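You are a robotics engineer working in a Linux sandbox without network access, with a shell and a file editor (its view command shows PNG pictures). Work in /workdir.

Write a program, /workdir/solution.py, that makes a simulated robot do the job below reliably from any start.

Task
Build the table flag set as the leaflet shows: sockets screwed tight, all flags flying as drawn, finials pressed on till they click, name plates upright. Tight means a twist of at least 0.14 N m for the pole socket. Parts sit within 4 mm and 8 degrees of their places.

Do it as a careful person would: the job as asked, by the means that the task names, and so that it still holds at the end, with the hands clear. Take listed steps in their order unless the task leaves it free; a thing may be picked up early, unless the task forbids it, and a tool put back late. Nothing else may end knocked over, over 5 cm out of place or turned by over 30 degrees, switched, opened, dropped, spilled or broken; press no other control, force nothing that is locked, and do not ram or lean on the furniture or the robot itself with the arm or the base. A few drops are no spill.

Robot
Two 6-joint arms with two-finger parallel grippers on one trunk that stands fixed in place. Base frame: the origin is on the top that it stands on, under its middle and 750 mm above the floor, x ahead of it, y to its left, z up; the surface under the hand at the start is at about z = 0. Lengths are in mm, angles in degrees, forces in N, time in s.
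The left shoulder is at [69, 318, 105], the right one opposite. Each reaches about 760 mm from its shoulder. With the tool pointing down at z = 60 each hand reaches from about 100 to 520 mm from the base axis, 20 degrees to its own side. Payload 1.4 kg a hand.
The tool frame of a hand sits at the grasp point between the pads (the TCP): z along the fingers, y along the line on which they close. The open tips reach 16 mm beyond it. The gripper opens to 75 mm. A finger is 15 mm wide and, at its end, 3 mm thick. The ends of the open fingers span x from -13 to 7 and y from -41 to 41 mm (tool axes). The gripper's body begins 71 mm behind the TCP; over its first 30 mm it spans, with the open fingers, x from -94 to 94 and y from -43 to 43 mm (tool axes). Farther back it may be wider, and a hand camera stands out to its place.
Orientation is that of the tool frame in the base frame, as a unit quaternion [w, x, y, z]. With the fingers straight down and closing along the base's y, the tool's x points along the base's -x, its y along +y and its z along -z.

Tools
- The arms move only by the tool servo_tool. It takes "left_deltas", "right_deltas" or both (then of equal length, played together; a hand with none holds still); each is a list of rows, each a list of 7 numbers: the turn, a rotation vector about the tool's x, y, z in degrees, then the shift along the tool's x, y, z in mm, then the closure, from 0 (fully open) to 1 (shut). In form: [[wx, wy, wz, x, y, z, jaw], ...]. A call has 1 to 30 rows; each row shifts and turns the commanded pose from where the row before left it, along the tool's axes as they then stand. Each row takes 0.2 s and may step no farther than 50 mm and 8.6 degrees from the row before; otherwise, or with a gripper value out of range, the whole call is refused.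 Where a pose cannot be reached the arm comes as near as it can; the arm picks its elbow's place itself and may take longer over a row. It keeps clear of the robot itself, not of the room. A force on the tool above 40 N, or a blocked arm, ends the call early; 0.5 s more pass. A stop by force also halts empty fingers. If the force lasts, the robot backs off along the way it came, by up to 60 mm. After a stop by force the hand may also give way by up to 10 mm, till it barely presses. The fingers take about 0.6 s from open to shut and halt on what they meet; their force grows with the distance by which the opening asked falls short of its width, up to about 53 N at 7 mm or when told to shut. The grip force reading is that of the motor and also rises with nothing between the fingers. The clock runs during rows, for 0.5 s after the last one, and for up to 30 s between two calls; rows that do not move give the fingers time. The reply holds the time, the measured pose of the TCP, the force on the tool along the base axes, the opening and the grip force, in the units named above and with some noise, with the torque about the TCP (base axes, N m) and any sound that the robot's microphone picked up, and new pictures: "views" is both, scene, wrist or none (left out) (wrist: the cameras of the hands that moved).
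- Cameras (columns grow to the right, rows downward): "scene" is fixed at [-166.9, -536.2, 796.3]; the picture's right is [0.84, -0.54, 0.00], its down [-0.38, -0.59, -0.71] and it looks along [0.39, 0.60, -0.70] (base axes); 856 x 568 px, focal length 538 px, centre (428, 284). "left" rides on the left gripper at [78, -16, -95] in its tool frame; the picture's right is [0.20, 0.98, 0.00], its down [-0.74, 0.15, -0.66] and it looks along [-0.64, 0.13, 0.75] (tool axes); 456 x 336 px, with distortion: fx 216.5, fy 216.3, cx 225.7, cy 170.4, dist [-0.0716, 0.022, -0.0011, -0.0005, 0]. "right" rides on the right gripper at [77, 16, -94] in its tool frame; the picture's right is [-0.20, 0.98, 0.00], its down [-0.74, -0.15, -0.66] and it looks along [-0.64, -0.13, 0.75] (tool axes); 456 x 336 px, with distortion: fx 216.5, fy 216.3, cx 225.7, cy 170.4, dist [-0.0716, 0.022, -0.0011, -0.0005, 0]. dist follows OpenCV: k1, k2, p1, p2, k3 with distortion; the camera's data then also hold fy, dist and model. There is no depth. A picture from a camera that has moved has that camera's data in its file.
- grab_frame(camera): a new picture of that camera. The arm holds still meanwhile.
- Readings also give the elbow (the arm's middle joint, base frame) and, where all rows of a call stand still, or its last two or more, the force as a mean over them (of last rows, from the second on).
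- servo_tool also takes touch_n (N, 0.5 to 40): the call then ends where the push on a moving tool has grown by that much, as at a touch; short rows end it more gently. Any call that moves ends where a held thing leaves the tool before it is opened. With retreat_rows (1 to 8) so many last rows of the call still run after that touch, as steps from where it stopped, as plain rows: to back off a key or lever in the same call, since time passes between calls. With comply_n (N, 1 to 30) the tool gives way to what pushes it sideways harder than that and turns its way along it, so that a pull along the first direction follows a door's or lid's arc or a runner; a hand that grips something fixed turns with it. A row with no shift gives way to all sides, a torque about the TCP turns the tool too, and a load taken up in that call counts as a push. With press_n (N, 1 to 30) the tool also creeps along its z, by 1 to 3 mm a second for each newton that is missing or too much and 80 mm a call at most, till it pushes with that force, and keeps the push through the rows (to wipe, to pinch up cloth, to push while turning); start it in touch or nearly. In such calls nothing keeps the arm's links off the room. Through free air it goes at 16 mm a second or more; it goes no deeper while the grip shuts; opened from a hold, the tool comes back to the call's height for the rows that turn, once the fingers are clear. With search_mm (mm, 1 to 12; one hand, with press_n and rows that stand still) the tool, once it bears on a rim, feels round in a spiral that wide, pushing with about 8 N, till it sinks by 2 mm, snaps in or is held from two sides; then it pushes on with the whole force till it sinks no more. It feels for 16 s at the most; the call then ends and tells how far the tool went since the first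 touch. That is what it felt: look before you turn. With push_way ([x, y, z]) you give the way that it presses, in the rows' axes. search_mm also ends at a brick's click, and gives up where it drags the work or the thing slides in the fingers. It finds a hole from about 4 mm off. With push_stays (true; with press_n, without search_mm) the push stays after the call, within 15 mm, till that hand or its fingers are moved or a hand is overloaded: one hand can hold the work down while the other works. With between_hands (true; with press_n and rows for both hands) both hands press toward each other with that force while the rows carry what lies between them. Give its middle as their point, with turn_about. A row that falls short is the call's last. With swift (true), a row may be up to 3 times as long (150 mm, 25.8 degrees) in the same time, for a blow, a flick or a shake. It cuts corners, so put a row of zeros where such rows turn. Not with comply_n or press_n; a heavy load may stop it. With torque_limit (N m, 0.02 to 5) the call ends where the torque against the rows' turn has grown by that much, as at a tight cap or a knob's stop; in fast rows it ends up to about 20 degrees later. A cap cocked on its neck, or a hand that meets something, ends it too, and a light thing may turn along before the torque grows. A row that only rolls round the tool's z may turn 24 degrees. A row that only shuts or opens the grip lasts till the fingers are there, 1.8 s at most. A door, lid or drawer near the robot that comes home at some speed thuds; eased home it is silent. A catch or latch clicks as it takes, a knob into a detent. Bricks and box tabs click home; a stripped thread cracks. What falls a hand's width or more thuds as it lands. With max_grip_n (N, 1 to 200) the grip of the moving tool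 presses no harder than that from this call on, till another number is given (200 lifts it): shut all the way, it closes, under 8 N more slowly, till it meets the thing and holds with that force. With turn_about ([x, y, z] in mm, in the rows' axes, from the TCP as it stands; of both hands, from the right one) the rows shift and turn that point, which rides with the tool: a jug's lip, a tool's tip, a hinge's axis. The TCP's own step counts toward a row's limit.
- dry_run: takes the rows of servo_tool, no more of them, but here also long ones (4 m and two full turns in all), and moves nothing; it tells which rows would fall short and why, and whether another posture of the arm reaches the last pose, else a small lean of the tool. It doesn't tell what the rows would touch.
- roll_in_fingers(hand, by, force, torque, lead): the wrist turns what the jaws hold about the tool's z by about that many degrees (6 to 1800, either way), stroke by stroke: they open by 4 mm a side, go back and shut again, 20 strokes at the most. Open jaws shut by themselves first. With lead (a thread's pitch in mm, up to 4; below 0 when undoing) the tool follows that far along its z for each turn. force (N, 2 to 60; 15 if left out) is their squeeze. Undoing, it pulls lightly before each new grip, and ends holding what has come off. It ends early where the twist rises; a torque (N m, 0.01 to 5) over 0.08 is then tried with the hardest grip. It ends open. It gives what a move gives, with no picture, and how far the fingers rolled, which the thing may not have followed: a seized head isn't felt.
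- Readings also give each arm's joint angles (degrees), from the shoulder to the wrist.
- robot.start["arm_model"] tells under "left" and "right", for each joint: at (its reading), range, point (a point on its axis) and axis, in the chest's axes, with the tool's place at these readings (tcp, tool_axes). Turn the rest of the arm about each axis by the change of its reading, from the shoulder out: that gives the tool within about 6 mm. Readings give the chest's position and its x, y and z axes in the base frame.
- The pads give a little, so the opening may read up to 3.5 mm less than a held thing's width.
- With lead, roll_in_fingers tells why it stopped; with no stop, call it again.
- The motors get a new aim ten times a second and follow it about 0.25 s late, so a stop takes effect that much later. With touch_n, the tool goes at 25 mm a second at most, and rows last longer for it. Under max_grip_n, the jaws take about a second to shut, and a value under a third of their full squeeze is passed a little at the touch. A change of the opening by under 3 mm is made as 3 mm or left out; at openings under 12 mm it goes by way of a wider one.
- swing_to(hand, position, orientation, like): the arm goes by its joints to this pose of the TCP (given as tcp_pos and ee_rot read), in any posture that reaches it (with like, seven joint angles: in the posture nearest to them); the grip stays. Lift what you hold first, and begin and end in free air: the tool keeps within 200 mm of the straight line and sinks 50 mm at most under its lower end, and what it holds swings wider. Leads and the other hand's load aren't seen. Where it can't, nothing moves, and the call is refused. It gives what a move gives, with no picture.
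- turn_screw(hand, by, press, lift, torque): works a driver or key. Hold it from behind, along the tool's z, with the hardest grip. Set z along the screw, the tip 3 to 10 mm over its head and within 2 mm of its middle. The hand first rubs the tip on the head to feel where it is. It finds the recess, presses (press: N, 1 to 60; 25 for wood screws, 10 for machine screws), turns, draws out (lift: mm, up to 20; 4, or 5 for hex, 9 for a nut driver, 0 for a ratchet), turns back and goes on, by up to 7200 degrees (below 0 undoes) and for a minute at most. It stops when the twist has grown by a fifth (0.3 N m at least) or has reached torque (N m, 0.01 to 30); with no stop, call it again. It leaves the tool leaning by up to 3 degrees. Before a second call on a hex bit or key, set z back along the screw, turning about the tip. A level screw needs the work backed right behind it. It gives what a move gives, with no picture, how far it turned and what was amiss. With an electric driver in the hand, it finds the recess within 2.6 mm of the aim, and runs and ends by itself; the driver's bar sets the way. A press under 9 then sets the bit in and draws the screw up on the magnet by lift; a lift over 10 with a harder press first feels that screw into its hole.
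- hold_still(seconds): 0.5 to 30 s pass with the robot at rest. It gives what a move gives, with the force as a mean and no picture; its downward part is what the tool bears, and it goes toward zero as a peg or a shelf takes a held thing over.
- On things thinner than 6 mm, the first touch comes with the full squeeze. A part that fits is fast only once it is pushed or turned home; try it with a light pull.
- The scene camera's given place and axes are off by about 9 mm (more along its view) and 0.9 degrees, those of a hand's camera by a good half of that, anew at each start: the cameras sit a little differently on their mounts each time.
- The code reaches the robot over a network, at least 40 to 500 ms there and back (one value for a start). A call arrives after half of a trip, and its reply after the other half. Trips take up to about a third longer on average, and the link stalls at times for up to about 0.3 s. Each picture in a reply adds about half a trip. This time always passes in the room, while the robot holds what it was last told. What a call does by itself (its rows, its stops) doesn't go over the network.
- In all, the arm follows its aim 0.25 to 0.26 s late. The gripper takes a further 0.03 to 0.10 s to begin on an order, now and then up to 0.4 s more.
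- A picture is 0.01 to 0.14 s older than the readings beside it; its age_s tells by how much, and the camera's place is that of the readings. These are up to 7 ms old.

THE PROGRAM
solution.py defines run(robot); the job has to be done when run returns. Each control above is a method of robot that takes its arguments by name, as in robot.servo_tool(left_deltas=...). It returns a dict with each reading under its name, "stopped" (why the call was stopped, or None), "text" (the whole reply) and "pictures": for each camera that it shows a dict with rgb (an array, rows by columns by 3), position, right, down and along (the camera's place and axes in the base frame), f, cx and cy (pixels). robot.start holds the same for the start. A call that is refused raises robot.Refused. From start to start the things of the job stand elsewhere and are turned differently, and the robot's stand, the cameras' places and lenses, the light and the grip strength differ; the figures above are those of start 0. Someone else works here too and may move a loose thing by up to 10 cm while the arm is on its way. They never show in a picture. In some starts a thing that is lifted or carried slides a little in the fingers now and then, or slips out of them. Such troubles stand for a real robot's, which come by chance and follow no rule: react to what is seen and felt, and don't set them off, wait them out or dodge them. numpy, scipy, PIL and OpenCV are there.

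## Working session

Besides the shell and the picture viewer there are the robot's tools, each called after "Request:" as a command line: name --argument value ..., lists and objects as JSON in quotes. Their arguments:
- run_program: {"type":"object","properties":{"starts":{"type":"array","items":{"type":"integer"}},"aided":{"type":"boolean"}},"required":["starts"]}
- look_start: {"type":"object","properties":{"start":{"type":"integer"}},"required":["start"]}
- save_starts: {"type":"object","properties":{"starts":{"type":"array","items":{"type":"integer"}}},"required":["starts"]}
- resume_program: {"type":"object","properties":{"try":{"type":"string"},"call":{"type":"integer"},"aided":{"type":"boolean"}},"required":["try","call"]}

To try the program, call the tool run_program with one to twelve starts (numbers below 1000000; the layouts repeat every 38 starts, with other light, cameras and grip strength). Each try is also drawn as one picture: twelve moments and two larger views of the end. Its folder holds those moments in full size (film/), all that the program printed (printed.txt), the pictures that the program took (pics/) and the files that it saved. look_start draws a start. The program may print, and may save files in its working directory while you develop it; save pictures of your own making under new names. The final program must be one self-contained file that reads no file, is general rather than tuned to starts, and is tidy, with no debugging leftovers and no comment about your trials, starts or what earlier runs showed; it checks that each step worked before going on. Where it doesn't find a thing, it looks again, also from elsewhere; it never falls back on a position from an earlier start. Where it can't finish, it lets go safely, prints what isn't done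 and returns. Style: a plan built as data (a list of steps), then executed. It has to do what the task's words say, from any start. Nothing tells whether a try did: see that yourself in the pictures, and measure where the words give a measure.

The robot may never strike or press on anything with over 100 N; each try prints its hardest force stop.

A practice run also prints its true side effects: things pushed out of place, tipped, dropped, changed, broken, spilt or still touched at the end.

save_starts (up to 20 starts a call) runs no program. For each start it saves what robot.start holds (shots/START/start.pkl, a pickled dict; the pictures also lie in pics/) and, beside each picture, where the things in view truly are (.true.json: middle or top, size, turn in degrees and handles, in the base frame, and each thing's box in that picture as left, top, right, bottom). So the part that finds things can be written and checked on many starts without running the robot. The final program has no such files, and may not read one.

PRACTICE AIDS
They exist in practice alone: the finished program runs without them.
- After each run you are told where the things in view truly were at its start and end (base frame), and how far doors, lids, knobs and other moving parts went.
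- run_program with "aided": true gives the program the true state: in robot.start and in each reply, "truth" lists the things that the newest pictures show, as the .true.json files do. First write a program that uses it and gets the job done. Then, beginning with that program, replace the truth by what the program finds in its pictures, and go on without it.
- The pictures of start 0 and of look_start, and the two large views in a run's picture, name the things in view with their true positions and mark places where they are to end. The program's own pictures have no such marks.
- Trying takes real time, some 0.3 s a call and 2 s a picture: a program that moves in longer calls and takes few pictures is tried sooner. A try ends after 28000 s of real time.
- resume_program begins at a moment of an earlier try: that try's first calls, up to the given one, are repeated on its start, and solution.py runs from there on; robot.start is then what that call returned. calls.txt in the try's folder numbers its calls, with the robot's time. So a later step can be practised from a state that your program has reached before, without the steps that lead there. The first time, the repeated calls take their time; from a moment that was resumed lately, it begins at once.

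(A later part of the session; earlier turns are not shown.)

```bash
cd /workdir && cat src/p_flags.py; cat t91.py t92.py
```

```text
# ---------------------------------------------------------------- flags

SLEEVE_GRIPS = Grips(FLAGS[0], 14.6, 28, 20, lambda x, height, tilt, depth: ((height - 30) / 20) ** 2 + ((abs(tilt) - 65) / 50) ** 2 + ((depth - 6) / 7) ** 2,
                     [0], (22, 36, 48), ROUND, both_ways(range(30, 151, 10)), (4, 9), rolls=True)
PINCH_GRIPS = Grips(FLAGS[0], 14.6, 22, 20, lambda x, height, tilt, depth: 8 / np.maximum(overhang(tilt, depth), 0.1) + ((height - 30) / 20) ** 2 + ((abs(tilt) - 90) / 16) ** 2,
                    [0], (18, 30, 42), both_ways([*range(52, 73, 4), *range(108, 129, 4)]), both_ways(range(70, 111, 10)), np.arange(11.5, 16, 0.7), press=2.5, rolls=True)
CLOTH_GRIPS = Grips(FLAGS[0], 1.2, 18, 20, lambda x, height, tilt, depth: 1 + ((x - 30) / 35) ** 2 + ((abs(tilt) - 55) / 60) ** 2,
                    (25, 50, 78), (14, 30, 46), (0, 180), np.arange(-170, 171, 10), (8,))
FLAG_END_GRIPS = Grips(FLAGS[0], 60, 72, 15, lambda x, height, tilt, depth: 2 + ((depth - 8) / 7) ** 2,
                       [0], [0], (0, 180), np.arange(-180, 180, 7.5), (6, 9.5, 12), shift(z=30) @ turn(X, 90))
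FLAG_GRIPS = (SLEEVE_GRIPS, PINCH_GRIPS, CLOTH_GRIPS, FLAG_END_GRIPS)
FLAG_RESTS = tuple((lying, (0, -10, 10)) for lying in FLAGS[0].rests[1:])
CLOTH_TOP = COLLAR_TOP + 58
PULL, TUGS, ROCKING = 70.0, (8, 16, 23, 29), 16.0  # the room, the forces and the degrees to and fro for drawing one flag from another


def free_swing(cell, flag, k):
    """The angles from the base's x, to either side, at which a flag can hang on its pole and still be swung home."""
    angles = np.arange(0, 360, 10)
    balls = moved_balls(seat(cell, STUDS[k], COLLAR_TOP) @ turn(Z, angles), flag.kind.balls)
    free = gap_to_things(balls, cell.others(flag, cell.mounted[POLE, k])) > 2
    return np.r_[0, angles[1:][np.cumprod(free[1:]) > 0], -angles[1:][np.cumprod(free[:0:-1]) > 0]]


def flag_errand(cell, flag, k):
    yaws = np.unique(wrap(free_swing(cell, flag, k)))
    goals = seat(cell, STUDS[k], COLLAR_TOP) @ turn(Z, yaws)
    cloths = [obstacle("cloth", other.kind.solids[1:], other.pose) for other in cell.all(*FLAGS) if other in cell.mounted.values()]
    gaps = gap_to_things(moved_balls(goals, flag.kind.balls[flag.kind.balls[:, X] > 10]), cloths)
    goal_costs = (yaws != 0) * (1 + np.abs(yaws) / 70 + 8 * ramp(gaps, 16, 3))

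    def move(arm, grips, grasps, costs):
        return None if grips is FLAG_END_GRIPS else cheapest_move(cell, arm, flag, grips, grasps, costs, goals, goal_costs, POLE_TOP - COLLAR_TOP + 17)

    return Errand(flag, FLAG_GRIPS, 40, move, FLAG_RESTS)


def covered(cell, flag):
    """Whether another loose flag lies on this one."""
    others = [other for other in cell.loose(*FLAGS) if other is not flag]
    rising = moved_balls(shift(z=np.array([10, 20, 30])) @ flag.pose, flag.kind.balls)
    return not cell.holder(flag) and gap_to_things(rising, others).min() < -0.5


def wedging(poses, other):
    """How deep the cloth of a flag at these poses is in the sleeve of another, or the other's cloth in its sleeve."""
    cloth, relative = np.column_stack(grid(np.linspace(7, 91, 22), [0], np.linspace(2, 58, 15))), inverse(other.pose) @ poses
    return -np.min([FLAGS[0].solids[0].distance(carry(T, cloth)).min(-1) for T in (relative, inverse(relative))], 0)


def stuck_to(flag, flags, depth=2.5):
    return [other for other in flags if other is not flag and wedging(flag.pose, other) > depth]


def junction(flag, other):
    """Where two flags are stuck together, as a frame whose y is square to the cloth that sticks in a sleeve."""
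    spots = np.column_stack(grid(np.linspace(7, 91, 43), [0], np.linspace(2, 58, 29)))
    gaps = [FLAGS[0].solids[0].distance(carry(inverse(two.pose) @ one.pose, spots)) for one, two in ((flag, other), (other, flag))]
    cloth, gaps = min(zip((flag, other), gaps), key=lambda pair: np.sort(pair[1])[:20].sum())
    return cloth.pose @ shift(*spots[gaps < max(gaps.min(), 0) + 1].mean(0))


def way_out(flag, other, handy=np.zeros(3)):
    """The direction, in a flag's frame and along the cloth that is stuck, in which it soon comes free of another; best near a handy one."""
    ways = (junction(flag, other) @ turn(Y, np.arange(0, 360, 10)))[:, :3, X]
    stuck = wedging(pose(position=ways[:, None] * np.arange(100, -1, -4)[:, None]) @ flag.pose, other) > -3
    return ways[(stuck.argmax(1) + ways @ (3 * unit(flag.middle() - other.middle()) + 12 * handy)).argmax()] @ flag.pose[:3, :3]


def grip_against(way):
    """The move of an errand that wants a thing in a hand which can draw it that way, in the thing's frame, along its fingers."""
    return lambda arm, grips, grasps, costs: any_grip(arm, grips, grasps, costs + 5 * (1 + grasps[:, :3, Z] @ way))


def tug(giver, taker, way):
    """Has two hands draw their flags apart ever harder, one of them rocking its flag; tells whether they came apart."""
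    hands, joint = (giver, taker), junction(taker.held, giver.held)
    starts = [hand.tool for hand in hands]

    def bear(hand, force, tool):
        posture = hand.postures(tool)
        aim = hand.build.read_joints(posture, 0) + hand.push_offset(posture, force, way)
        hand.servo(np.linspace(hand.aim, aim, int(np.abs(aim - hand.aim).max() / 2.5) + 3)[1:])
        return offset(starts[0] @ inverse(giver.tool) @ taker.tool @ inverse(starts[1]) @ joint, joint)[:3] @ way

    parted = False
    for hand in hands:
        hand.set_opening(0, max_grip_n=200)
    try:
        for force, angle in itertools.product(TUGS, ROCKING * np.array([0, 1, -1, 1, -1, 1, -1, 0])):
            if angle == 0:
                bear(giver, -force, starts[0])
            apart = bear(taker, force, joint @ turn(Y, angle) @ inverse(joint) @ starts[1])
            print(f"    tug {force} {angle} apart {apart:.1f}", untwist(inverse(joint) @ starts[0] @ inverse(giver.tool) @ taker.tool @ inverse(starts[1]) @ joint), giver.force, taker.force, giver.width, taker.width)
            if angle == 0:
                taker.look(), giver.look()
            parted = apart > 38
            if parted:
                break
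    finally:
        for hand, start, side in zip(hands, starts, (0, 1)):
            bear(hand, 0, shift(*PULL * way * side * parted) @ start)
    return parted


def pull_apart(cell, knot):
    """Lifts flags that are stuck together, passes them on till a hand has a firm grip on the midmost, and pulls the others off it."""
    poses, links = {flag: flag.pose for flag in knot}, {flag: len(stuck_to(flag, knot)) for flag in knot}
    first = easiest(cell, [Errand(flag, FLAG_GRIPS[:3], 40, grip_against(way_out(flag, stuck_to(flag, knot)[0]))) for flag in knot])
    arm = fetch(cell, first.thing.kind, lambda *_: first, None).arm
    while len(poses) > 1:
        arm.riders = {flag: inverse(poses[arm.held]) @ at for flag, at in poses.items() if flag is not arm.held}
        arm.set_opening(0)
        midmost, taker = links[arm.held] >= len(poses) - 1, cell.other(arm)
        flag = (min if midmost else max)(arm.riders, key=links.get)
        way = way_out(flag, arm.held, arm.tool[:3, Z])
        pulls = midmost and arm.grips is not PINCH_GRIPS
        print("    tangle", arm.name, arm.held.kind.name, flag.kind.name, pulls, way, flag.pose[:3, :3] @ way @ arm.tool[:3, :3])
        meet(cell, arm, Errand(flag, (CLOTH_GRIPS, SLEEVE_GRIPS), 0, grip_against(way)), PULL * way * pulls)
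        if not pulls:
            arm.riders, taker.riders = {}, {other: inverse(poses[flag]) @ at for other, at in poses.items() if other is not flag}
            hand_over(cell, arm)
            arm = taker
            continue
        riders, arm.riders = arm.riders, {other: at for other, at in arm.riders.items() if other is not flag}
        try:
            if not tug(arm, taker, flag.pose[:3, :3] @ way):
                raise Trouble("the flags don't come apart")
        except Trouble:
            let_go(taker)
            arm.riders = riders
            withdraw(taker, 50)
            cell.park(taker)
            raise
        del poses[flag]
        cell.busy = None
        check_grip(taker)
        put_away(cell, taker)
    put_away(cell, arm)


def untangle_flags(cell):
    flags = cell.all(*FLAGS)
    for count in range(4):
        for arm in cell.arms:
            if arm.held is not None:
                put_away(cell, arm)
        for flag in flags:
            if count or cell.troubles or stuck_to(flag, flags, -3):
                locate(cell, flag)
        knot = [flag for flag in flags if stuck_to(flag, flags)]
        if not knot:
            return
        pull_apart(cell, knot)
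    raise Trouble("the flags don't come apart")


def hang_flag(cell, k):
    flag = cell.all(FLAGS[k])[0]
    if covered(cell, flag) and not cell.troubles:
        raise Trouble(f"the {flag.kind.name} lies under another")
    move = fetch(cell, FLAGS[k], flag_errand, k)
    arm = move.arm
    print("    flag yaw", heading(inverse(cell.base.pose) @ move.goal), arm.grips.width, arm.grips.opening)
    Insertion(cell, move, Thing(BARE_TOP, seat(cell, STUDS[k], POLE_TOP)), POLE_TOP - COLLAR_TOP, (1.3, 1.3), 10).run()
    lower(arm, seat(cell, STUDS[k], COLLAR_TOP), POLE_TOP - COLLAR_TOP, 20, max_grip_n=4)
    let_go(arm)
    flag.pose, cell.mounted[flag.kind, k] = seat(cell, STUDS[k], COLLAR_TOP) @ turn(Z, heading(inverse(cell.base.pose) @ flag.pose)), flag
    withdraw(arm)


def sight_flag(cell, k):
    """Finds how a flag hangs on its pole, and gives its angle from the base's x."""
    flag, pole = cell.mounted[FLAGS[k], k], cell.mounted[POLE, k]
    hung = seat(cell, STUDS[k], COLLAR_TOP) @ turn(Z, heading(inverse(cell.base.pose) @ flag.pose))
    views, others = [], cell.others(flag, pole)
    for count in (2, 1, 1):
        views = look_round(cell, carry(hung, [(35, 0, 40)])[0], 190, count, views, skip=[flag, pole], elevation=50)
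        best = max((fit_thing(flag.kind, start, views, others, (1.5, 1.5, 1, 1.2, 1.2, 8), pivot=(0, 0, 0))
                    for start in [hung] + likely_turns(flag.kind, hung, views, np.arange(0, 360, 4))), key=lambda seen: seen.score + seen.support)
        print(f"    flag seen {best.score:.2f} {best.support:.2f}", untwist(inverse(seat(cell, STUDS[k], COLLAR_TOP)) @ best.pose))
        if best.support > 0.6:
            break
    if not best.support > 0.4:
        check_seat(cell, flag.kind, k)
        raise Trouble(f"the {flag.kind.name} is not to be seen on its pole")
    flag.pose = best.pose
    return heading(inverse(cell.base.pose) @ flag.pose)


def best_push(cell, k, start, end):
    """An arm and a path of its tool that push the cloth from one angle round to another, or else half of the way."""
    flag, axis, way = cell.mounted[FLAGS[k], k], seat(cell, STUDS[k], CLOTH_TOP), np.sign(end - start)
    axis[:2, 3] = flag.at(0, 0, 52)[:2] if abs(start) < 30 else cell.mounted[POLE, k].at(0, 0, 135)[:2]

    def path(postures, radius, angles):
        return touching_poses(axis @ turn(Z, angles) @ shift(radius) @ turn(Z, 90 - 90 * way), postures, 13)

    choices = []
    for share, radius, arm in itertools.product((1, 0.5), (72, 55, 38), cell.free_arms()):
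        if choices and share < 1:
            break
        ends = start - 12 * way, start + share * (end - start)
        space = cell.space(arm, arm.hand(0), [flag])
        space.things.append(obstacle("sleeve", flag.kind.solids[:1], flag.pose))
        cost, posture = best_poke(space, path(POKES, radius, np.linspace(*ends, int(abs(ends[1] - ends[0]) / 25) + 2)), 40)
        if np.isfinite(cost):
            angles = ends[0] + (ends[1] - ends[0]) * np.r_[0, eased(int(abs(ends[1] - ends[0]) / 3) + 3)]
            choices.append((cost + (72 - radius) / 12, arm, path(posture[None], radius, angles)[0]))
    if not choices:
        raise Trouble(f"no finger gets to the {flag.kind.name}")
    return min(choices, key=lambda choice: choice[0])[1:]


def fly_flag(cell, k, within=3, goal=0):
    """Swings a flag round its pole with a fingertip till it flies along the base, or at an angle to it; tells how many pushes that took."""
    flag, way, overshoot = cell.mounted[FLAGS[k], k], 0, 0
    for count in range(8):
        angle, cell.zones = sight_flag(cell, k), []
        if abs(angle - goal) < max(within, 0.7 * count):
            return count
        overshoot = np.clip(overshoot + 0.8 * way * (angle - goal), -5, 5) if abs(angle - goal) < 8 else 0
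        swing = free_swing(cell, flag, k)
        if abs(angle) > 90 and not swing.min() - 20 < angle < swing.max() + 20:
            angle -= np.sign(angle) * 360
        way = np.sign(goal - angle)
        arm, tools = best_push(cell, k, angle, goal - way * min(overshoot, abs(goal - angle) - 0.5))
        print("    push", arm.name, angle, 180 - lean(tools[0]), len(tools))
        cell.go(arm, arm.postures(shift(z=POKE_RISE) @ tools[0]), 0)
        poke(arm, tools)
        flag.pose = seat(cell, STUDS[k], COLLAR_TOP) @ turn(Z, goal)
        cell.zones = [obstacle("swing of the cloth", [lathe([(0, 93), (60, 93)])], flag.pose)]
    raise Trouble(f"the {flag.kind.name} doesn't stay where it is pushed")


def fit_flag(cell, k):
    if (FLAGS[k], k) not in cell.mounted:
        hang_flag(cell, k)
    fly_flag(cell, k)


def check_flags(cell):
    """Looks at every flag again, and sets right those that have been brushed aside."""
    for _ in range(3):
        if not sum(fly_flag(cell, k, 4) for k in (2, 1, 0)):
            return
    raise Trouble("the flags don't all stay along the base")
import build; build.build((),'S.py')
from off import *
cell=load('041_start63',984); k=0; plate=cell.all(PLATES[k])[0]
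print(plate.pose, cell.base.pose, seat(cell,SLOTS[k],22)[:3,3], heading(cell.base.pose))
e=plate_errand(cell,plate,k)
for arm in cell.arms:
    g,c=pick_options(cell,arm,plate,PLATE_GRIPS,LIFT); print(arm.name,'picks',len(g))
    m=e.move(arm,PLATE_GRIPS,PLATE_GRIPS.tools,PLATE_GRIPS.costs); print('  any grasp ->',m and (m.cost,m.grasp[:3,3],180-lean(m.grasp),lean(m.goal)))
    if len(g): m=e.move(arm,PLATE_GRIPS,g,c); print('  own ->',m and m.cost)
import build; build.build((),'S.py')
from off import *
import sys
FL=Grips(SOCKET, 27, 36, 25, lambda x, height, tilt, depth: 3 + ((depth - 6) / 7) ** 2, [0], [7], ROUND, np.arange(-135, 136, 7.5), (6, 9.5, 12.5))
NA=Grips(SOCKET, 17.3, 25, 25, lambda x, height, tilt, depth: 3 + ((depth - 6) / 7) ** 2, [0], (22, 26, 30, 34), np.arange(0,360,7.5), np.arange(-135, 136, 7.5), (6, 9.5, 12.5))
from scipy.spatial import ConvexHull
H=np.load('v/heap.npy'); H=H[(H[:,2]>62)]; H=H[ConvexHull(H).vertices]
for ck in (344,396):
  for heap in ('old','hull','shrunk','none'):
    cell=load('041_start72',ck); s=cell.loose(SOCKET)[0]; s.pose=squared_up(s.pose); s.missed=()
    tr=cell.all(TRAY)[0]
    if heap!='old': tr.kind=Kind('t',TRAY.solids[:1]+{'hull':[Solid(H)],'shrunk':[Solid(HEAP.corners*(.8,.75,.75))],'none':[]}[heap])
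    arm=cell.arms[0]; row=[]
    for grips in (SOCKET_GRIPS,SOCKET_END_GRIPS,FL,NA):
        g,c=pick_options(cell,arm,s,grips,20); row.append((len(g),round(c.min(),1) if len(g) else None))
    print(ck,heap,row)
```

```bash
cd /workdir && cat feas.py off.py fake.py x3.py dev.py; cat src/i_cell.py
```

```text
# feas.py [starts]: plans the whole job offline from the cell as it was after taking stock
import sys,glob,re,off
from off import *
def first(start):
    d=sorted(glob.glob(f'/workdir/runs/03[3-9]_start{start}')+glob.glob(f'/workdir/runs/0[4-9]?_start{start}'))
    for r in d:
        for fn in sorted(glob.glob(r+'/ck_*.pkl')):
            c=pickle.load(open(fn,'rb'))
            if 'screw' in c[4]:
                cell=load(r.split('/')[-1],c[2]); cell.zones=[]; cell.troubles=0
                for a in cell.arms: a.shunned=[]; a.stale=0; a.read=mirrored(PARKED,a.side)-a.build.zero; a.width=a.opening=75
                return cell
ERR={SOCKET:socket_errand,POLE:pole_errand,FINIAL:finial_errand,**{f:flag_errand for f in FLAGS},**{p:plate_errand for p in PLATES}}
def final(cell,kind,k):
    return {SOCKET:seat(cell,STUDS[k],SOCKET_SEATED),POLE:seat(cell,STUDS[k],POLE_SEATED),FINIAL:leaning_top(cell,k)@shift(z=-9)}.get(kind,seat(cell,STUDS[k],COLLAR_TOP) if kind in FLAGS else seat(cell,SLOTS[k%2],PLATE_SEATED))
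def simulate(cell,hook=None):
    out=[]
    for step in make_plan():
        if not step.kind: continue
        kind,k=step.kind,step.place
        for t in cell.loose(kind):
            if kind in (SOCKET,FINIAL,POLE): t.pose=squared_up(t.pose)
        e=easiest(cell,[ERR[kind](cell,t,k) for t in cell.loose(kind)]); th=e.thing; s=''
        for n in range(4):
            m=next_move(cell,e,th,len(e.rests))
            if m is None:
                s+='X'+('p' if not holds(cell,e,th) else 'g')+str(th.middle()[:2].round().astype(int))
                if hook: hook(cell,e)
                break
            s+=m.arm.name[0]+(f'{m.cost:.0f}' if n==0 else '')
            if m.resting is None: break
            th.pose=m.resting
        th.pose=final(cell,kind,k); cell.mounted[kind,k]=th
        if kind is SOCKET:
            try: a,g=best_stroke(cell,th); s+=f'/{len(g)}' if len(g)<15 else ''
            except Trouble: s+='/Xs'
        if kind in FLAGS:
            for a in (8,-8):
                try: best_push(cell,k,a,0)
                except Trouble: s+='/Xpush'
        out.append(kind.name[:2]+':'+s)
    return out
if __name__=='__main__':
    for s in map(int,sys.argv[1:]):
        t=time.time(); cell=first(s)
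        if cell: print(s,s%38,' '.join(simulate(cell)),f'{time.time()-t:.0f}s',flush=True)
# off.load(run, ck) -> the cell as checkpointed, without a robot
import S,pickle,time
from S import *
np.set_printoptions(precision=1,suppress=True,linewidth=170)
def _named():
    out={}
    for k,v in vars(S).items():
        if isinstance(v,type) and v.__module__=='S' or isinstance(v,(Kind,Thing,Grips)): out[k]=v
        elif isinstance(v,(tuple,list)) and v and isinstance(v[0],(Kind,Thing,Grips)): out.update({f'{k}{i}':x for i,x in enumerate(v)})
    return out
def load(run,ck):
    named=_named(); named['robot']=None
    class U(pickle.Unpickler):
        def persistent_load(s,k): return named[k]
    with open(f'/workdir/runs/{run}/ck_{ck:04d}.pkl','rb') as f:
        pickle.load(f); cell,state=U(f).load()
    cell.busy=None; cell.zones=[]; cell.lost=getattr(cell,'lost',set()); cell.troubles=getattr(cell,'troubles',0)
    for a in cell.arms: a.riders=getattr(a,'riders',{}); a.shunned=getattr(a,'shunned',[]); a.heard=''; a.stale=getattr(a,'stale',0); a.arrived=getattr(a,'arrived',None)
    return cell
# a kinematic stand-in for the robot (no contacts), to try code paths offline from a checkpoint
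import build; build.build((),'S.py')
from off import *
import S,copy
RGB={'mahogany':(95,50,40),'brass':(170,125,35),'steel':(135,135,138),'wood':(185,155,105),'pale':(200,200,195),'sleeve':(200,200,195),'red':(170,25,25),'blue':(25,45,130),'black':(20,20,20),'grey':(105,110,115),'grip':(45,45,45),None:(150,130,100)}
class Fake:
    class Refused(Exception): pass
    def __init__(s,cell):
        s.cell=cell; s.n=0; s.clock=0; s.rng=np.random.default_rng(0); s.shots=[]; s.slide=None
        s.world=[Thing(t.kind,t.pose.copy()) for t in cell.things[3:] if t is not UNSEEN and t.kind.name!='leaflet']
        s.cmd={a.name:links(a.stated_root,a.aim)[6] for a in cell.arms}; s.q={a.name:a.read.copy() for a in cell.arms}; s.way={a.name:a.way.copy() for a in cell.arms}
        s.w={a.name:a.width for a in cell.arms}; s.held={a.name:None for a in cell.arms}; s.err={a.name:np.eye(4) for a in cell.arms}; s.faces={}
        cell.robot=s
        for a in cell.arms:
            a.robot=s
            if a.held: t=min(s.world,key=lambda t:np.abs(t.pose-a.held.pose).sum()); s.held[a.name]=(t,inverse(s.tool(a))@t.pose)
    def tool(s,a): return s.err[a.name]@a.frames(a.build.true_joints(s.q[a.name],s.way[a.name]))[6]
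    def reply(s,**k):
        r=dict(clock=s.clock,stopped=None,text='',heard='snap',**k); s.n+=1
        for a in s.cell.arms:
            q,m,n=s.q[a.name],-a.side,a.name
            r.update({n+'_joint angles':[m*q[0],q[1],0,q[2],q[3],m*q[4]+90,m*q[5]],n+'_tcp_pos':links(a.stated_root,q)[6,:3,3],n+'_gripper_width':s.w[n],n+'_wrist_force':[0,0,0],n+'_wrist_torque':[0,0,0],n+'_grasp_force':0})
        return r
    def move(s,a):
        n=a.name; aim=solve_joints(a.stated_root,s.cmd[n]); assert np.isfinite(aim).all(); f=friction(aim); new=np.clip(s.q[n],aim-f,aim+f)
        s.way[n]=np.clip(s.way[n]+(new-s.q[n])/.15,-1,1); s.q[n]=new
        if s.held[n]: s.held[n][0].pose=s.tool(a)@s.held[n][1]
    def dry_run(s,**k): return dict(text='')
    def swing_to(s,hand,position,orientation,like):
        a=next(a for a in s.cell.arms if a.name==hand); s.cmd[hand]=pose(Rotation.from_quat(np.roll(orientation,-1)).as_matrix(),position); s.move(a); s.clock+=1.5; return s.reply()
    def servo_tool(s,views=None,**k):
        a=next(a for a in s.cell.arms if a.name+'_deltas' in k); n=a.name; rows=k[n+'_deltas']; s.clock+=.2*len(rows)+.9
        for row in rows:
            s.cmd[n]=twist(untwist(s.cmd[n]@twist(row[3:6]+row[:3]))); s.move(a); w=75*(1-row[6])
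            if w==0 and not s.held[n] and s.w[n]>1:
                pad=carry(s.tool(a),[(-2,0,8)]); t=min((t for t in s.world if t.kind in PARTS),key=lambda t:t.distance(pad)[0])
                if t.distance(pad)[0]<3:
                    at=inverse(s.tool(a))@t.pose
                    if s.slide is not None: at=shift(-2,0,7)@twist(s.slide)@shift(2,0,-7)@at
                    s.held[n]=(t,at); s.w[n]=a.grips.width if 0 else {POLE:7.1,SOCKET:17,FINIAL:14.5}.get(t.kind,3.5 if t.kind in PLATES else 14)
            if w>0: s.held[n]=None
            if not s.held[n]: s.w[n]=w
        return s.reply(pictures={n:s.picture(a)} if views else {})
    def picture(s,a):
        cam=inverse(s.tool(a)@a.build.camera); im=np.full((336*2,456*2,3),160,np.uint8); items=[p for t in s.world for p in t.pieces()]
        for b in s.cell.arms: items+=gripper_pieces(s.tool(b),s.w[b.name])
        def order(p): mid=carry(p[1],[p[0].middle])[0]; return -length(carry(cam,[mid])[0])-1000*(p[0].radius>95 and p[0].high[2]<25)
        for solid,T in sorted(items,key=order):
            if solid is PALM: continue
            if id(solid) not in s.faces: h=ConvexHull(solid.corners); s.faces[id(solid)]=(h.simplices,h.equations[:,:3])
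            tri,nor=s.faces[id(solid)]; c=carry(cam@T,solid.corners); nc=nor@(cam@T)[:3,:3].T; nw=nor@T[:3,:3].T
            for t,n1,n2 in zip(tri,nc,nw):
                p=c[t]
                if n1@p[0]<0 and p[:,2].max()>21:
                    if p[:,2].min()<20: p=clip_near(p)
                    u=(p[:,:2]/p[:,2:]*216.5+(225.7,170.4))*2+.5
                    cv2.fillConvexPoly(im,cv2.convexHull(np.round(u*8).astype(np.int32)),[float(x*(.85+.25*n2@(.5,.4,.75))) for x in RGB[solid.colour]],cv2.LINE_8,3)
        im=cv2.GaussianBlur(cv2.resize(im,(456,336),interpolation=cv2.INTER_AREA),(0,0),.7)/a.gains+s.rng.normal(0,2.5,(336,456,3))
        s.shots.append(np.clip(im,0,255).astype(np.uint8)); return dict(rgb=s.shots[-1],f=216.5,cx=225.7,cy=170.4)
def start(run,ck):
    cell=load(run,ck); return cell,Fake(cell)
_attempt=attempt
STATE=[]; LAST_STAGE=99
class Abort(BaseException): pass
CAP_CLOCK,CAP_TROUBLES=4800,14
def attempt(robot,text,action,*a):
    cell=CELL[0]; steps=STATE[0]; step=next((s for s in steps if s.text==text),None)
    if step:
        if cell.robot.n: checkpoint(cell,0,text,[(s.text,s.troubles,s.done) for s in steps])
        if cell.robot.last['clock']-STATE[1]>CAP_CLOCK or sum(s.troubles for s in steps)-STATE[2]>=CAP_TROUBLES: raise Abort
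        print('##',text,step.troubles)
    def f(*a):
        try: action(*a)
        except Trouble: print('TROUBLE at call',cell.robot.n,[l for l in cell.robot.last['text'].split('\n') if l.startswith(('heard','stop'))]); raise
        except Exception: print('TROUBLE CRASH'); traceback.print_exc(file=sys.stdout); raise Trouble('crash')
        finally: sys.stdout.flush()
    return _attempt(robot,text,f,*a)
def run(robot):
    real=sys.stdout; sys.stdout=open('out.txt','w')
    cell,i,state=begin(robot); steps=make_plan()
    for t,n,d in state or ():
        for s in steps:
            if s.text==t: s.troubles,s.done=n,d
    STATE.extend([steps,robot.start['clock'],sum(s.troubles for s in steps)])
    steps[:]=[s for s in steps if s.stage<=LAST_STAGE]
    try: carry_out(cell,steps); print('##','end'); clear_hands(cell)
    except Abort: print('## aborted')
    left=open_steps(cell,steps); print('the flag set is built' if not left else 'not done')
    finish(cell); sys.stdout.close(); sys.stdout=real
    print(len(left),'left;',sum(s.troubles for s in steps),'troubles')
# development helpers, appended to the program in practice runs only
import pickle,time,sys,os,glob,json,io,traceback
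np.set_printoptions(precision=2,suppress=True,linewidth=170)
class Logged:
    def __init__(s,robot): s.r=robot; s.start=robot.start; s.Refused=robot.Refused; s.log=[]; s.n=0; s.last=robot.start; s.truth=robot.start.get('truth')
    def __getattr__(s,name):
        if name.startswith('__'): raise AttributeError(name)
        def f(**k):
            r=getattr(s.r,name)(**k)
            if name!='dry_run': s.n+=1; s.last=r
            if r.get('truth'): s.truth=r['truth']
            s.log.append((name,k,{a:b for a,b in r.items() if a!='pictures'})); return r
        return f
_look=Arm.look
def _logged_look(self):
    v=_look(self); v.call=self.robot.n; v.clock=self.reply['clock']; save_view(v,self); return v
Arm.look=_logged_look
def save_view(v,arm):
    d={k:getattr(v,k) for k in ('side','read','way','width','camera','tool','gains','call','clock')}; d['png']=cv2.imencode('.png',v.rgb)[1]
    d['things']=[(t.kind.name,t.pose.copy(),t is arm.held) for t in CELL[0].things[3:]] if CELL else []; d['truth']=arm.robot.truth
    os.makedirs('views',exist_ok=True); pickle.dump(d,open(f'views/{v.call:04d}.pkl','wb'))
CELL=[]
def _named():
    out={}
    for k,v in globals().items():
        if isinstance(v,type) and v.__module__==Arm.__module__ or isinstance(v,(Kind,Thing,Grips)): out[k]=v
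        elif isinstance(v,(tuple,list)) and v and isinstance(v[0],(Kind,Thing,Grips)): out.update({f'{k}{i}':x for i,x in enumerate(v)})
    return out
def checkpoint(cell,index,label,state=None):
    ids={id(v):k for k,v in _named().items()}; ids[id(cell.robot)]='robot'
    class P(pickle.Pickler):
        def persistent_id(s,o): return ids.get(id(o))
    r=cell.robot.last
    for a in cell.arms: a.reply={k:v for k,v in a.reply.items() if k!='pictures'}
    with open(f'ck_{cell.robot.n:04d}.pkl','wb') as f:
        pickle.dump((r['clock'],list(r['left_joint angles'])+list(r['right_joint angles']),cell.robot.n,index,label),f); P(f).dump((cell,state))
    print(f'== ck {cell.robot.n} clock {r["clock"]:.0f} cpu {time.process_time():.0f} next {index} {label}')
def restore(robot):
    r=robot.start; me=np.array(list(r['left_joint angles'])+list(r['right_joint angles'])); best=None
    for fn in sorted(glob.glob('/workdir/runs/*/ck_*.pkl')):
        try: c,q,n,i,l=pickle.load(open(fn,'rb'))
        except Exception: continue
        d=abs(c-r['clock'])*.2+np.abs(me-q).max()
        if best is None or d<=best[0]: best=(d,fn)
    named=_named(); named['robot']=robot
    class U(pickle.Unpickler):
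        def persistent_load(s,k): return named[k]
    with open(best[1],'rb') as f:
        c,q,n,i,l=pickle.load(f); cell,state=U(f).load()
    robot.n=n; print('resumed',best,i,l)
    for a in cell.arms: a.riders=getattr(a,'riders',{}); a.take_readings(r)
    cell.busy=None
    for t in cell.things: t.pose=twist(untwist(t.pose))
    return cell,i,state
def begin(robot):
    robot=Logged(robot)
    cell,i,state=restore(robot) if robot.start['clock']>5 else (Cell(robot),0,None)
    CELL.append(cell); return cell,i,state
def finish(cell):
    pickle.dump(dict(calls=cell.robot.log),open('log.pkl','wb')); print('end clock',cell.robot.last['clock'],'cpu',round(time.process_time()),'calls',cell.robot.n)
def truths(cell,*names):
    T=cell.robot.truth or []
    if not isinstance(T,list): T=sum([v if isinstance(v,list) else v['things'] for v in T.values()],[])
    out=[]
    for t in T:
        if any(n in t['name'] for n in names) and 'yaw' in t:
            s=(t['name'],t['centre'],t['yaw'],t['tilt'])
            if s not in out: out.append(s)
    return out
def state_line(arm,tag=''):
    r=arm.reply; n=arm.name
    print(tag,'part',arm.held.pose[:3,3] if arm.held else arm.tool[:3,3],'lag',arm.aim-arm.read,'F',r[n+'_wrist_force'],'T',r[n+'_wrist_torque'],'w',arm.width,[l for l in r['text'].split('\n') if not l.startswith(('left','right','chest','clock'))])
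def raw(arm,rows,**k):
    jaw=float(np.clip(1-arm.opening/OPENING,0,1))
    arm.take_readings(arm.robot.servo_tool(**{arm.name+'_deltas':[[*map(float,r),jaw] for r in rows]},**k))
def read_way(arm,way):
    """true direction -> direction in the rows' axes"""
    t=links(arm.stated_root,arm.build.read_joints(arm.solve(np.array([arm.tool,nudge(arm.tool,np.r_[way*2,0,0,0])])),0))[:,6]
    return unit((inverse(t[0])@t[1])[:3,3])


# ---------------------------------------------------------------- the work cell

# Joint angles of the left arm; the right arm takes them mirrored.
PARKED = (30, -25, 85, 70, 0, 0)
SURVEY = ((42, -41, 109, 82, 9, 39), (63, -22, 107, 71, -5, 91), (2, -12, 104, 81, -37, 80), (-57, -21, 107, 74, -23, 103),
          (-35, 22, 62, 62, 15, 35), (-35, -25, 105, 75, 0, -15), (-66, 34, 34, 76, -41, -102), (-50, 1, 121, -13, -29, -101),
          (-62, -3, 92, 60, -6, -100), (-56, -33, 105, 79, -2, -93), (0, -35, 105, 80, 0, 0), (5, 5, 80, 66, -8, -30),
          (9, -11, 102, 80, 34, -104), (70, -16, 111, 72, 46, -97))
MAST = obstacle("mast", [Solid([(x + dx, y, z) for x, z in ((0, 0), (0, 80), (-330, 620)) for dx in (-45, 45) for y in (-45, 45)])])
FEET = [obstacle("arm foot", [box((-40, 40), (-102, 102), (0, 20))], shift(60, 300 * side)) for side in SIDES.values()]
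UNSEEN = obstacle("room not yet seen", [box((215, 600), (130, 900), (0, 185)), box((140, 600), (-900, 900), (0, 120)),
                                     Solid([(x, y, z) for y in (-500, 600) for x, z in ((455, 0), (540, 330), (800, 0), (800, 330))])])


def mirrored(posture, side):
    return np.array(posture, float) * (side, 1, 1, 1, side, side)


class Cell:
    """Both arms and what is known to stand around them."""

    def __init__(self, robot):
        self.robot = robot
        self.arms = [Arm(robot, name) for name in SIDES]
        self.things = [MAST, *FEET, UNSEEN]
        self.busy, self.views, self.bare = None, [], None
        self.zones = []  # room that the arms keep out of for the time being
        self.mounted = {}  # the parts that are on the base, by their kind and place
        self.lost, self.troubles = set(), 0  # the things that seem to have moved; the troubles of the step at hand
        self.rng = np.random.default_rng(1)

    def other(self, arm):
        return self.arms[1 - self.arms.index(arm)]

    def space(self, arm, hand=None, skip=(), beside=None):
        """The arm's room once the other arm is parked, unless that one is busy where it is, or is taken to be in the posture beside."""
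        other = self.other(arm)
        things = [thing for thing in self.things + self.zones if thing not in (*skip, *arm.load(), *other.load())]
        if beside is None:
            beside = other.joints if other is self.busy else mirrored(PARKED, other.side)
        return Space(arm, things, other, beside, arm.hand(max(arm.width, arm.opening)) if hand is None else hand, skip)

    def free_arms(self):
        return [arm for arm in self.arms if arm.held is None]

    def holder(self, thing):
        return next((arm for arm in self.arms if arm.held is thing), None)

    def all(self, *kinds):
        return [thing for thing in self.things if thing.kind in kinds]

    @property
    def base(self):
        return self.all(BASE)[0]

    def loose(self, *kinds):
        """The parts of these kinds that are not yet on the base."""
        return [thing for thing in self.all(*kinds) if thing not in self.mounted.values()]

    def others(self, *but):
        return [thing for thing in self.things if thing not in but and thing is not UNSEEN]

    def park(self, arm):
        posture = mirrored(PARKED, arm.side)
        if np.abs(arm.joints - posture).max() > 7:
            self.take_route(arm, self.space(arm, beside=self.other(arm).joints), posture)

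    def go(self, arm, posture, opening=None):
        """Takes an arm to a posture through free air. The fingers go to the opening on the way; where room is short, they travel narrow."""
        if self.other(arm) is not self.busy:
            self.park(self.other(arm))
        if opening is None or abs(opening - arm.width) < 3:
            return self.take_route(arm, self.space(arm), posture, opening)
        both = self.space(arm, np.concatenate([arm.hand(max(opening, arm.width)), arm.hand(min(opening, arm.width))[:2 * len(FINGER_BALLS)]]))
        if both.clearance([arm.joints, posture]).min() > 10:
            return self.take_route(arm, both, posture, opening)
        if opening < arm.width:
            arm.set_opening(opening)
        self.take_route(arm, self.space(arm), posture)
        if opening != arm.opening:
            arm.set_opening(opening)

    def take_route(self, arm, space, posture, opening=None):
        """Moves an arm by a free way. One that has lost its aim gets into the open first; where it won't follow, the way is planned anew."""
        for _ in range(6):
            if space.clearance(arm.joints)[0] > 8:
                arm.renew_aim(200)
            stops = space.route(arm.joints, posture)
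            if stops is None:
                break
            if arm.stale == np.inf:
                line = np.linspace(arm.joints, stops[0], 30)
                stops = [line[np.r_[space.clearance(line[:-1]) > 11, True].argmax()]]
            arm.opening = arm.opening if opening is None else opening
            if arm.travel(stops) and np.allclose(stops[-1], posture):
                return
        raise Trouble(f"the {arm.name} arm finds no free way")

    def rise(self, arm):
        """Takes an arm straight up out of whatever stands round it, before anything has been seen."""
        start = arm.tool
        outward = np.cross(unit((start[:3, 3] - arm.build.root[:3, 3]) * (1, 1, 0)), UP)
        tools = np.array([nudge(start, np.r_[(z - start[2, 3]) * UP, outward * np.interp(z, (start[2, 3], 145, 250), (0, 3, 36))])
                          for z in np.linspace(start[2, 3], 250, 9)[1:]])
        path = arm.solve(tools)
        arm.opening = OPENING
        arm.follow(path[np.isfinite(path).all(1)])
        arm.renew_aim()

    def calibrate(self):
        """Looks round with both hands, finds how the arms truly stand, and gives the points of the room that were matched."""
        for arm in self.arms:
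            self.rise(arm)
        views = []
        for arm in self.arms:
            own = []
            for posture in SURVEY:
                self.go(arm, mirrored(posture, arm.side))
                own.append(arm.look())
            arm.build = Build(arm.side, find_mount(arm.side, own))
            for view in own:
                arm.place_view(view)
            views += own
        builds, points, miss = fit_builds([arm.build for arm in self.arms], views)
        print(f"arms calibrated on {len(points)} points, {miss:.2f} pixels off")
        for arm, build in zip(self.arms, builds):
            arm.build = build
            arm.gains = table_gains([arm.place_view(view) for view in views if view.side == arm.side])
        self.views = views
        self.change_frame(np.eye(4))
        return points

    def change_frame(self, change, things=()):
        for arm in self.arms:
            arm.build.root = change @ arm.build.root
            for view in self.views:
                if view.side == arm.side:
                    arm.place_view(view)
        for thing in things:
            thing.pose = change @ thing.pose

    def sight_lines(self, eyes, point, skip=()):
        """Which of the eyes have a free line of sight to the point."""
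        free, pieces = np.ones(len(eyes), bool), [piece for thing in self.others(*skip) for piece in thing.pieces()]
        if self.busy:
            pieces += gripper_pieces(self.busy.tool, self.busy.width)
            balls = np.concatenate([self.busy.body(self.busy.joints), moved_balls(self.busy.tool, gripper_balls(self.busy.side, 0)[2 * len(FINGER_BALLS):])])
            for share in np.linspace(0.2, 1, 9):
                free &= (length((point + share * (eyes - point))[:, None] - balls[:, :3]) > balls[:, 3] + 12).all(1)
        for solid, T in pieces:
            start = carry(inverse(T), [point])[0]
            if solid.distance(start) > 1:
                free &= solid.entry(start, carry(inverse(T), eyes) - start) > 1
        return free

    def look_at(self, point, distance, skip=(), apart_from=(), square_to=None, elevation=55, rate=None):
        """A picture of a point from about that distance, from another side than some views, or square to one.

        rate(arm, postures) gives further costs."""
        choices = []
        for arm in [arm for arm in self.arms if arm is not self.busy]:
            count = 6000 if rate else 1500
            swing = np.degrees(np.arctan2(*(point - arm.build.root[:3, 3])[1::-1]))
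            pitch, tip, roll, out, across, farther = self.rng.uniform((75, -65, -110, -75, -25, 0.85), (205, 65, 110, -35, 25, 1.5), (count, 6)).T
            tools = turn(Z, swing) @ turn(Y, pitch) @ turn(X, tip) @ turn(Z, roll)
            eye = arm.build.camera[:3, 3]
            ways = unit(np.column_stack([out, across * 0.6, np.full(count, 45.0)]) + (45, 0, 0) - eye)
            rays = np.einsum("nij,nj->ni", tools[:, :3, :3], ways)
            eyes = point - rays * distance * farther[:, None]
            tools[:, :3, 3] = eyes - tools[:, :3, :3] @ eye
            postures = arm.solve(tools)
            costs = (np.abs(postures - arm.joints).max(1) / 60 + 3 * np.abs(farther - 1)
                     + np.abs(np.degrees(np.arcsin(-rays[:, 2])) - elevation) / 25)
            for view in apart_from:
                costs += 4 * ramp(rays @ unit(point - view.camera[:3, 3]), 0.6, 1)
            if square_to is not None:
                costs += 6 * (rays @ unit(point - square_to.camera[:3, 3])) ** 2
            good = np.flatnonzero((arm.leeway(postures) > 3) & self.sight_lines(eyes, point, skip))
            if rate and len(good):
                costs[good] += rate(arm, postures[good])
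            good = cheap_first(good, costs[good], 250)[0]
            if len(good):
                good = good[self.space(arm, None if arm.held else arm.hand(OPENING)).clearance(postures[good]) > TRAVEL_MARGIN]
            choices += [(costs[k], arm, postures[k]) for k in good[:2]]
        for _, arm, posture in sorted(choices, key=lambda choice: choice[0]):
            try:
                self.go(arm, posture, None if arm.held else OPENING)
                return arm.look()
            except Trouble as trouble:
                print(trouble)
        raise Unseen("no camera gets to see the place")


def table_gains(views):
    """The factors that make the table top neutral grey in one camera's pictures."""
    spots = np.column_stack(grid(np.arange(110, 450, 12), np.arange(-600, 600, 12), [0]))
    colours = np.concatenate([sample(view.rgb, pixels[None])[0] for view in views
                              for pixels in [to_pixels(carry(inverse(view.camera), spots))]]).astype(float)
    colours = colours[(colours.min(1) > 70) & (colours[:, 2] > 0.78 * colours[:, 0])]
    return 150 / np.median(colours, 0)
```

```bash
cd /workdir && cat > t95.py <<'EOF'
import build; build.build((),'S.py')
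from off import *
cell=load('041_start63',984); k=0; plate=cell.all(PLATES[k])[0]
print(plate.pose[:3,3], heading(plate.pose), cell.base.pose[:3,3], seat(cell,SLOTS[k],22)[:3,3], seat(cell,SLOTS[1],22)[:3,3],heading(cell.base.pose))
e=plate_errand(cell,plate,k)
for arm in cell.arms:
    g,c=pick_options(cell,arm,plate,PLATE_GRIPS,LIFT); print(arm.name,'picks',len(g))
    m=e.move(arm,PLATE_GRIPS,PLATE_GRIPS.tools,PLATE_GRIPS.costs); print('  any grasp ->',m and (m.cost,m.grasp[:3,3],180-lean(m.grasp),lean(m.goal)))
    for i in list(range(0,len(g),6)):
        arm.held,arm.grasp,arm.grips=plate,g[i],PLATE_GRIPS
        t=time.time()
        try:
            q,m=best_meeting(cell,arm,e,(0,0,0)); print('   ',g[i][:3,3],g[i][:3,2].round(2),c[i].round(1),'->',m.cost.round(1),m.grasp[:3,3],m.grasp[:3,2].round(2),f'{time.time()-t:.1f}s')
        except Trouble as x: print('   ',g[i][:3,3],g[i][:3,2].round(2),x,f'{time.time()-t:.1f}s')
        arm.held=None
EOF
python t95.py; sed -n 1,60p src/g_planning.py
```

```text
[ 289.3 -270.5    4.5] 7.987906287686341 [246.4 121.5   0.6] [320.1 188.6  22.3] [134.  102.7  22.8] -155.2304768089743
left picks 0
  any grasp -> (np.float64(2.168806292452236), array([ 2.3, -0. , 33. ]), np.float64(0.0), np.float64(8.144925990805064))
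right picks 23
  any grasp -> (np.float64(9.12491301392163), array([-7.1, -0. , 29.6]), np.float64(40.0), np.float64(5.645481304824748))
    [-2.3  0.  33. ] [ 0.  0. -1.] both hands don't get to the China plate 0.3s
    [13.1  0.  33.3] [-0.2  0.  -1. ] both hands don't get to the China plate 0.3s
    [25.7  0.  33. ] [ 0.  0. -1.] both hands don't get to the China plate 0.3s
    [23.1  0.  31.7] [ 0.3  0.  -0.9] both hands don't get to the China plate 0.3s


# ---------------------------------------------------------------- keeping clear

FAR = 30.0  # clearances beyond this all count the same
TRAVEL_MARGIN = 14.0
RETREATS = ((0, 35), (40, 0), (0, 80), (40, 60), (90, 0), (0, 140), (90, 120))  # back along the fingers, and up
JOINT_WEIGHTS = np.array([1.3, 1.3, 1.1, 1, 1, 0.9])


def cheap_first(items, costs, most):
    order = np.argsort(costs)[:min(most, np.isfinite(costs).sum())]
    return items[order], costs[order]


def gap_to_things(balls, things):
    """For each set of balls (..., n, 4), the least gap to the table and the things."""
    flat = balls.reshape(-1, 4)
    gaps = np.minimum(flat[:, 2] - flat[:, 3], FAR)
    lows, highs = (flat[:, :3] - flat[:, 3:] - FAR).T.copy(), (flat[:, :3] + flat[:, 3:] + FAR).T.copy()
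    low_all, high_all = lows.min(1), highs.max(1)
    for thing in things:
        low, high = thing.bounds()
        if (low < high_all).all() and (high > low_all).all():
            near = np.flatnonzero(np.all([(lows[k] < high[k]) & (highs[k] > low[k]) for k in range(3)], 0))
            if len(near):
                gaps[near] = np.minimum(gaps[near], thing.distance(flat[near, :3]) - flat[near, 3])
    return gaps.reshape(balls.shape[:-1]).min(-1)


def gap_between(some, others):
    apart = length(some[..., :, None, :3] - others[..., None, :, :3]) - some[..., :, None, 3] - others[..., None, :, 3]
    return apart.min((-1, -2))


class Space:
    """The room that one arm has: things stand in it, and the other arm keeps still in the given posture."""

    def __init__(self, arm, things, other, other_joints, hand, skip=()):
        self.arm, self.things, self.hand = arm, things, hand
        rough = other.hand(other.width, skip)[2 * len(FINGER_BALLS) - 1:]
        self.other = np.concatenate([other.body(other_joints), moved_balls(other.frames(other_joints)[6], np.concatenate([rough, FINGER_HULL]))])

    def gaps(self, q):
        """For each posture, the least gap to what stands round the arm, and that to itself or to a posture that it must avoid."""
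        q = np.atleast_2d(q)
        if len(q) > 400:
            return np.concatenate([self.gaps(part) for part in np.array_split(q, len(q) // 300 + 1)])
        frames, body = self.arm.frames(q), self.arm.body(q)
        tool, wrist = frames[:, 6], carry(inverse(self.arm.build.root), frames[:, 4, :3, 3])
        hand, guarded = moved_balls(tool, self.hand), moved_balls(tool, GUARDED_HULL)
        rough = np.concatenate([hand[:, 2 * len(FINGER_BALLS)::2], hand[:, 2 * len(FINGER_BALLS) + len(HAND_BALLS)][:, None],
                                moved_balls(tool, FINGER_HULL)], 1)
        outer = [gap_to_things(np.concatenate([hand, body[:, 4:]], 1), self.things), gap_between(np.concatenate([rough, body[:, 6:]], 1), self.other) - 10]
        own = [gap_between(rough, body[:, :12]) - 4, gap_between(guarded, body[:, 2:3]), gap_between(guarded, GUARDED_FEET),
               gap_between(guarded, self.other[:3]) - 36, 1.5 * (q[:, 2] - 25), length(wrist[:, :2]) - 60]  # the last two: the elbow stretched, the wrist over the first joint
        shunned = [2 * (length((q - posture) * JOINT_WEIGHTS) - 10) for posture in self.arm.shunned]
        return np.column_stack([np.min(outer, 0), np.min(own + shunned, 0)])

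    def clearance(self, q):
```

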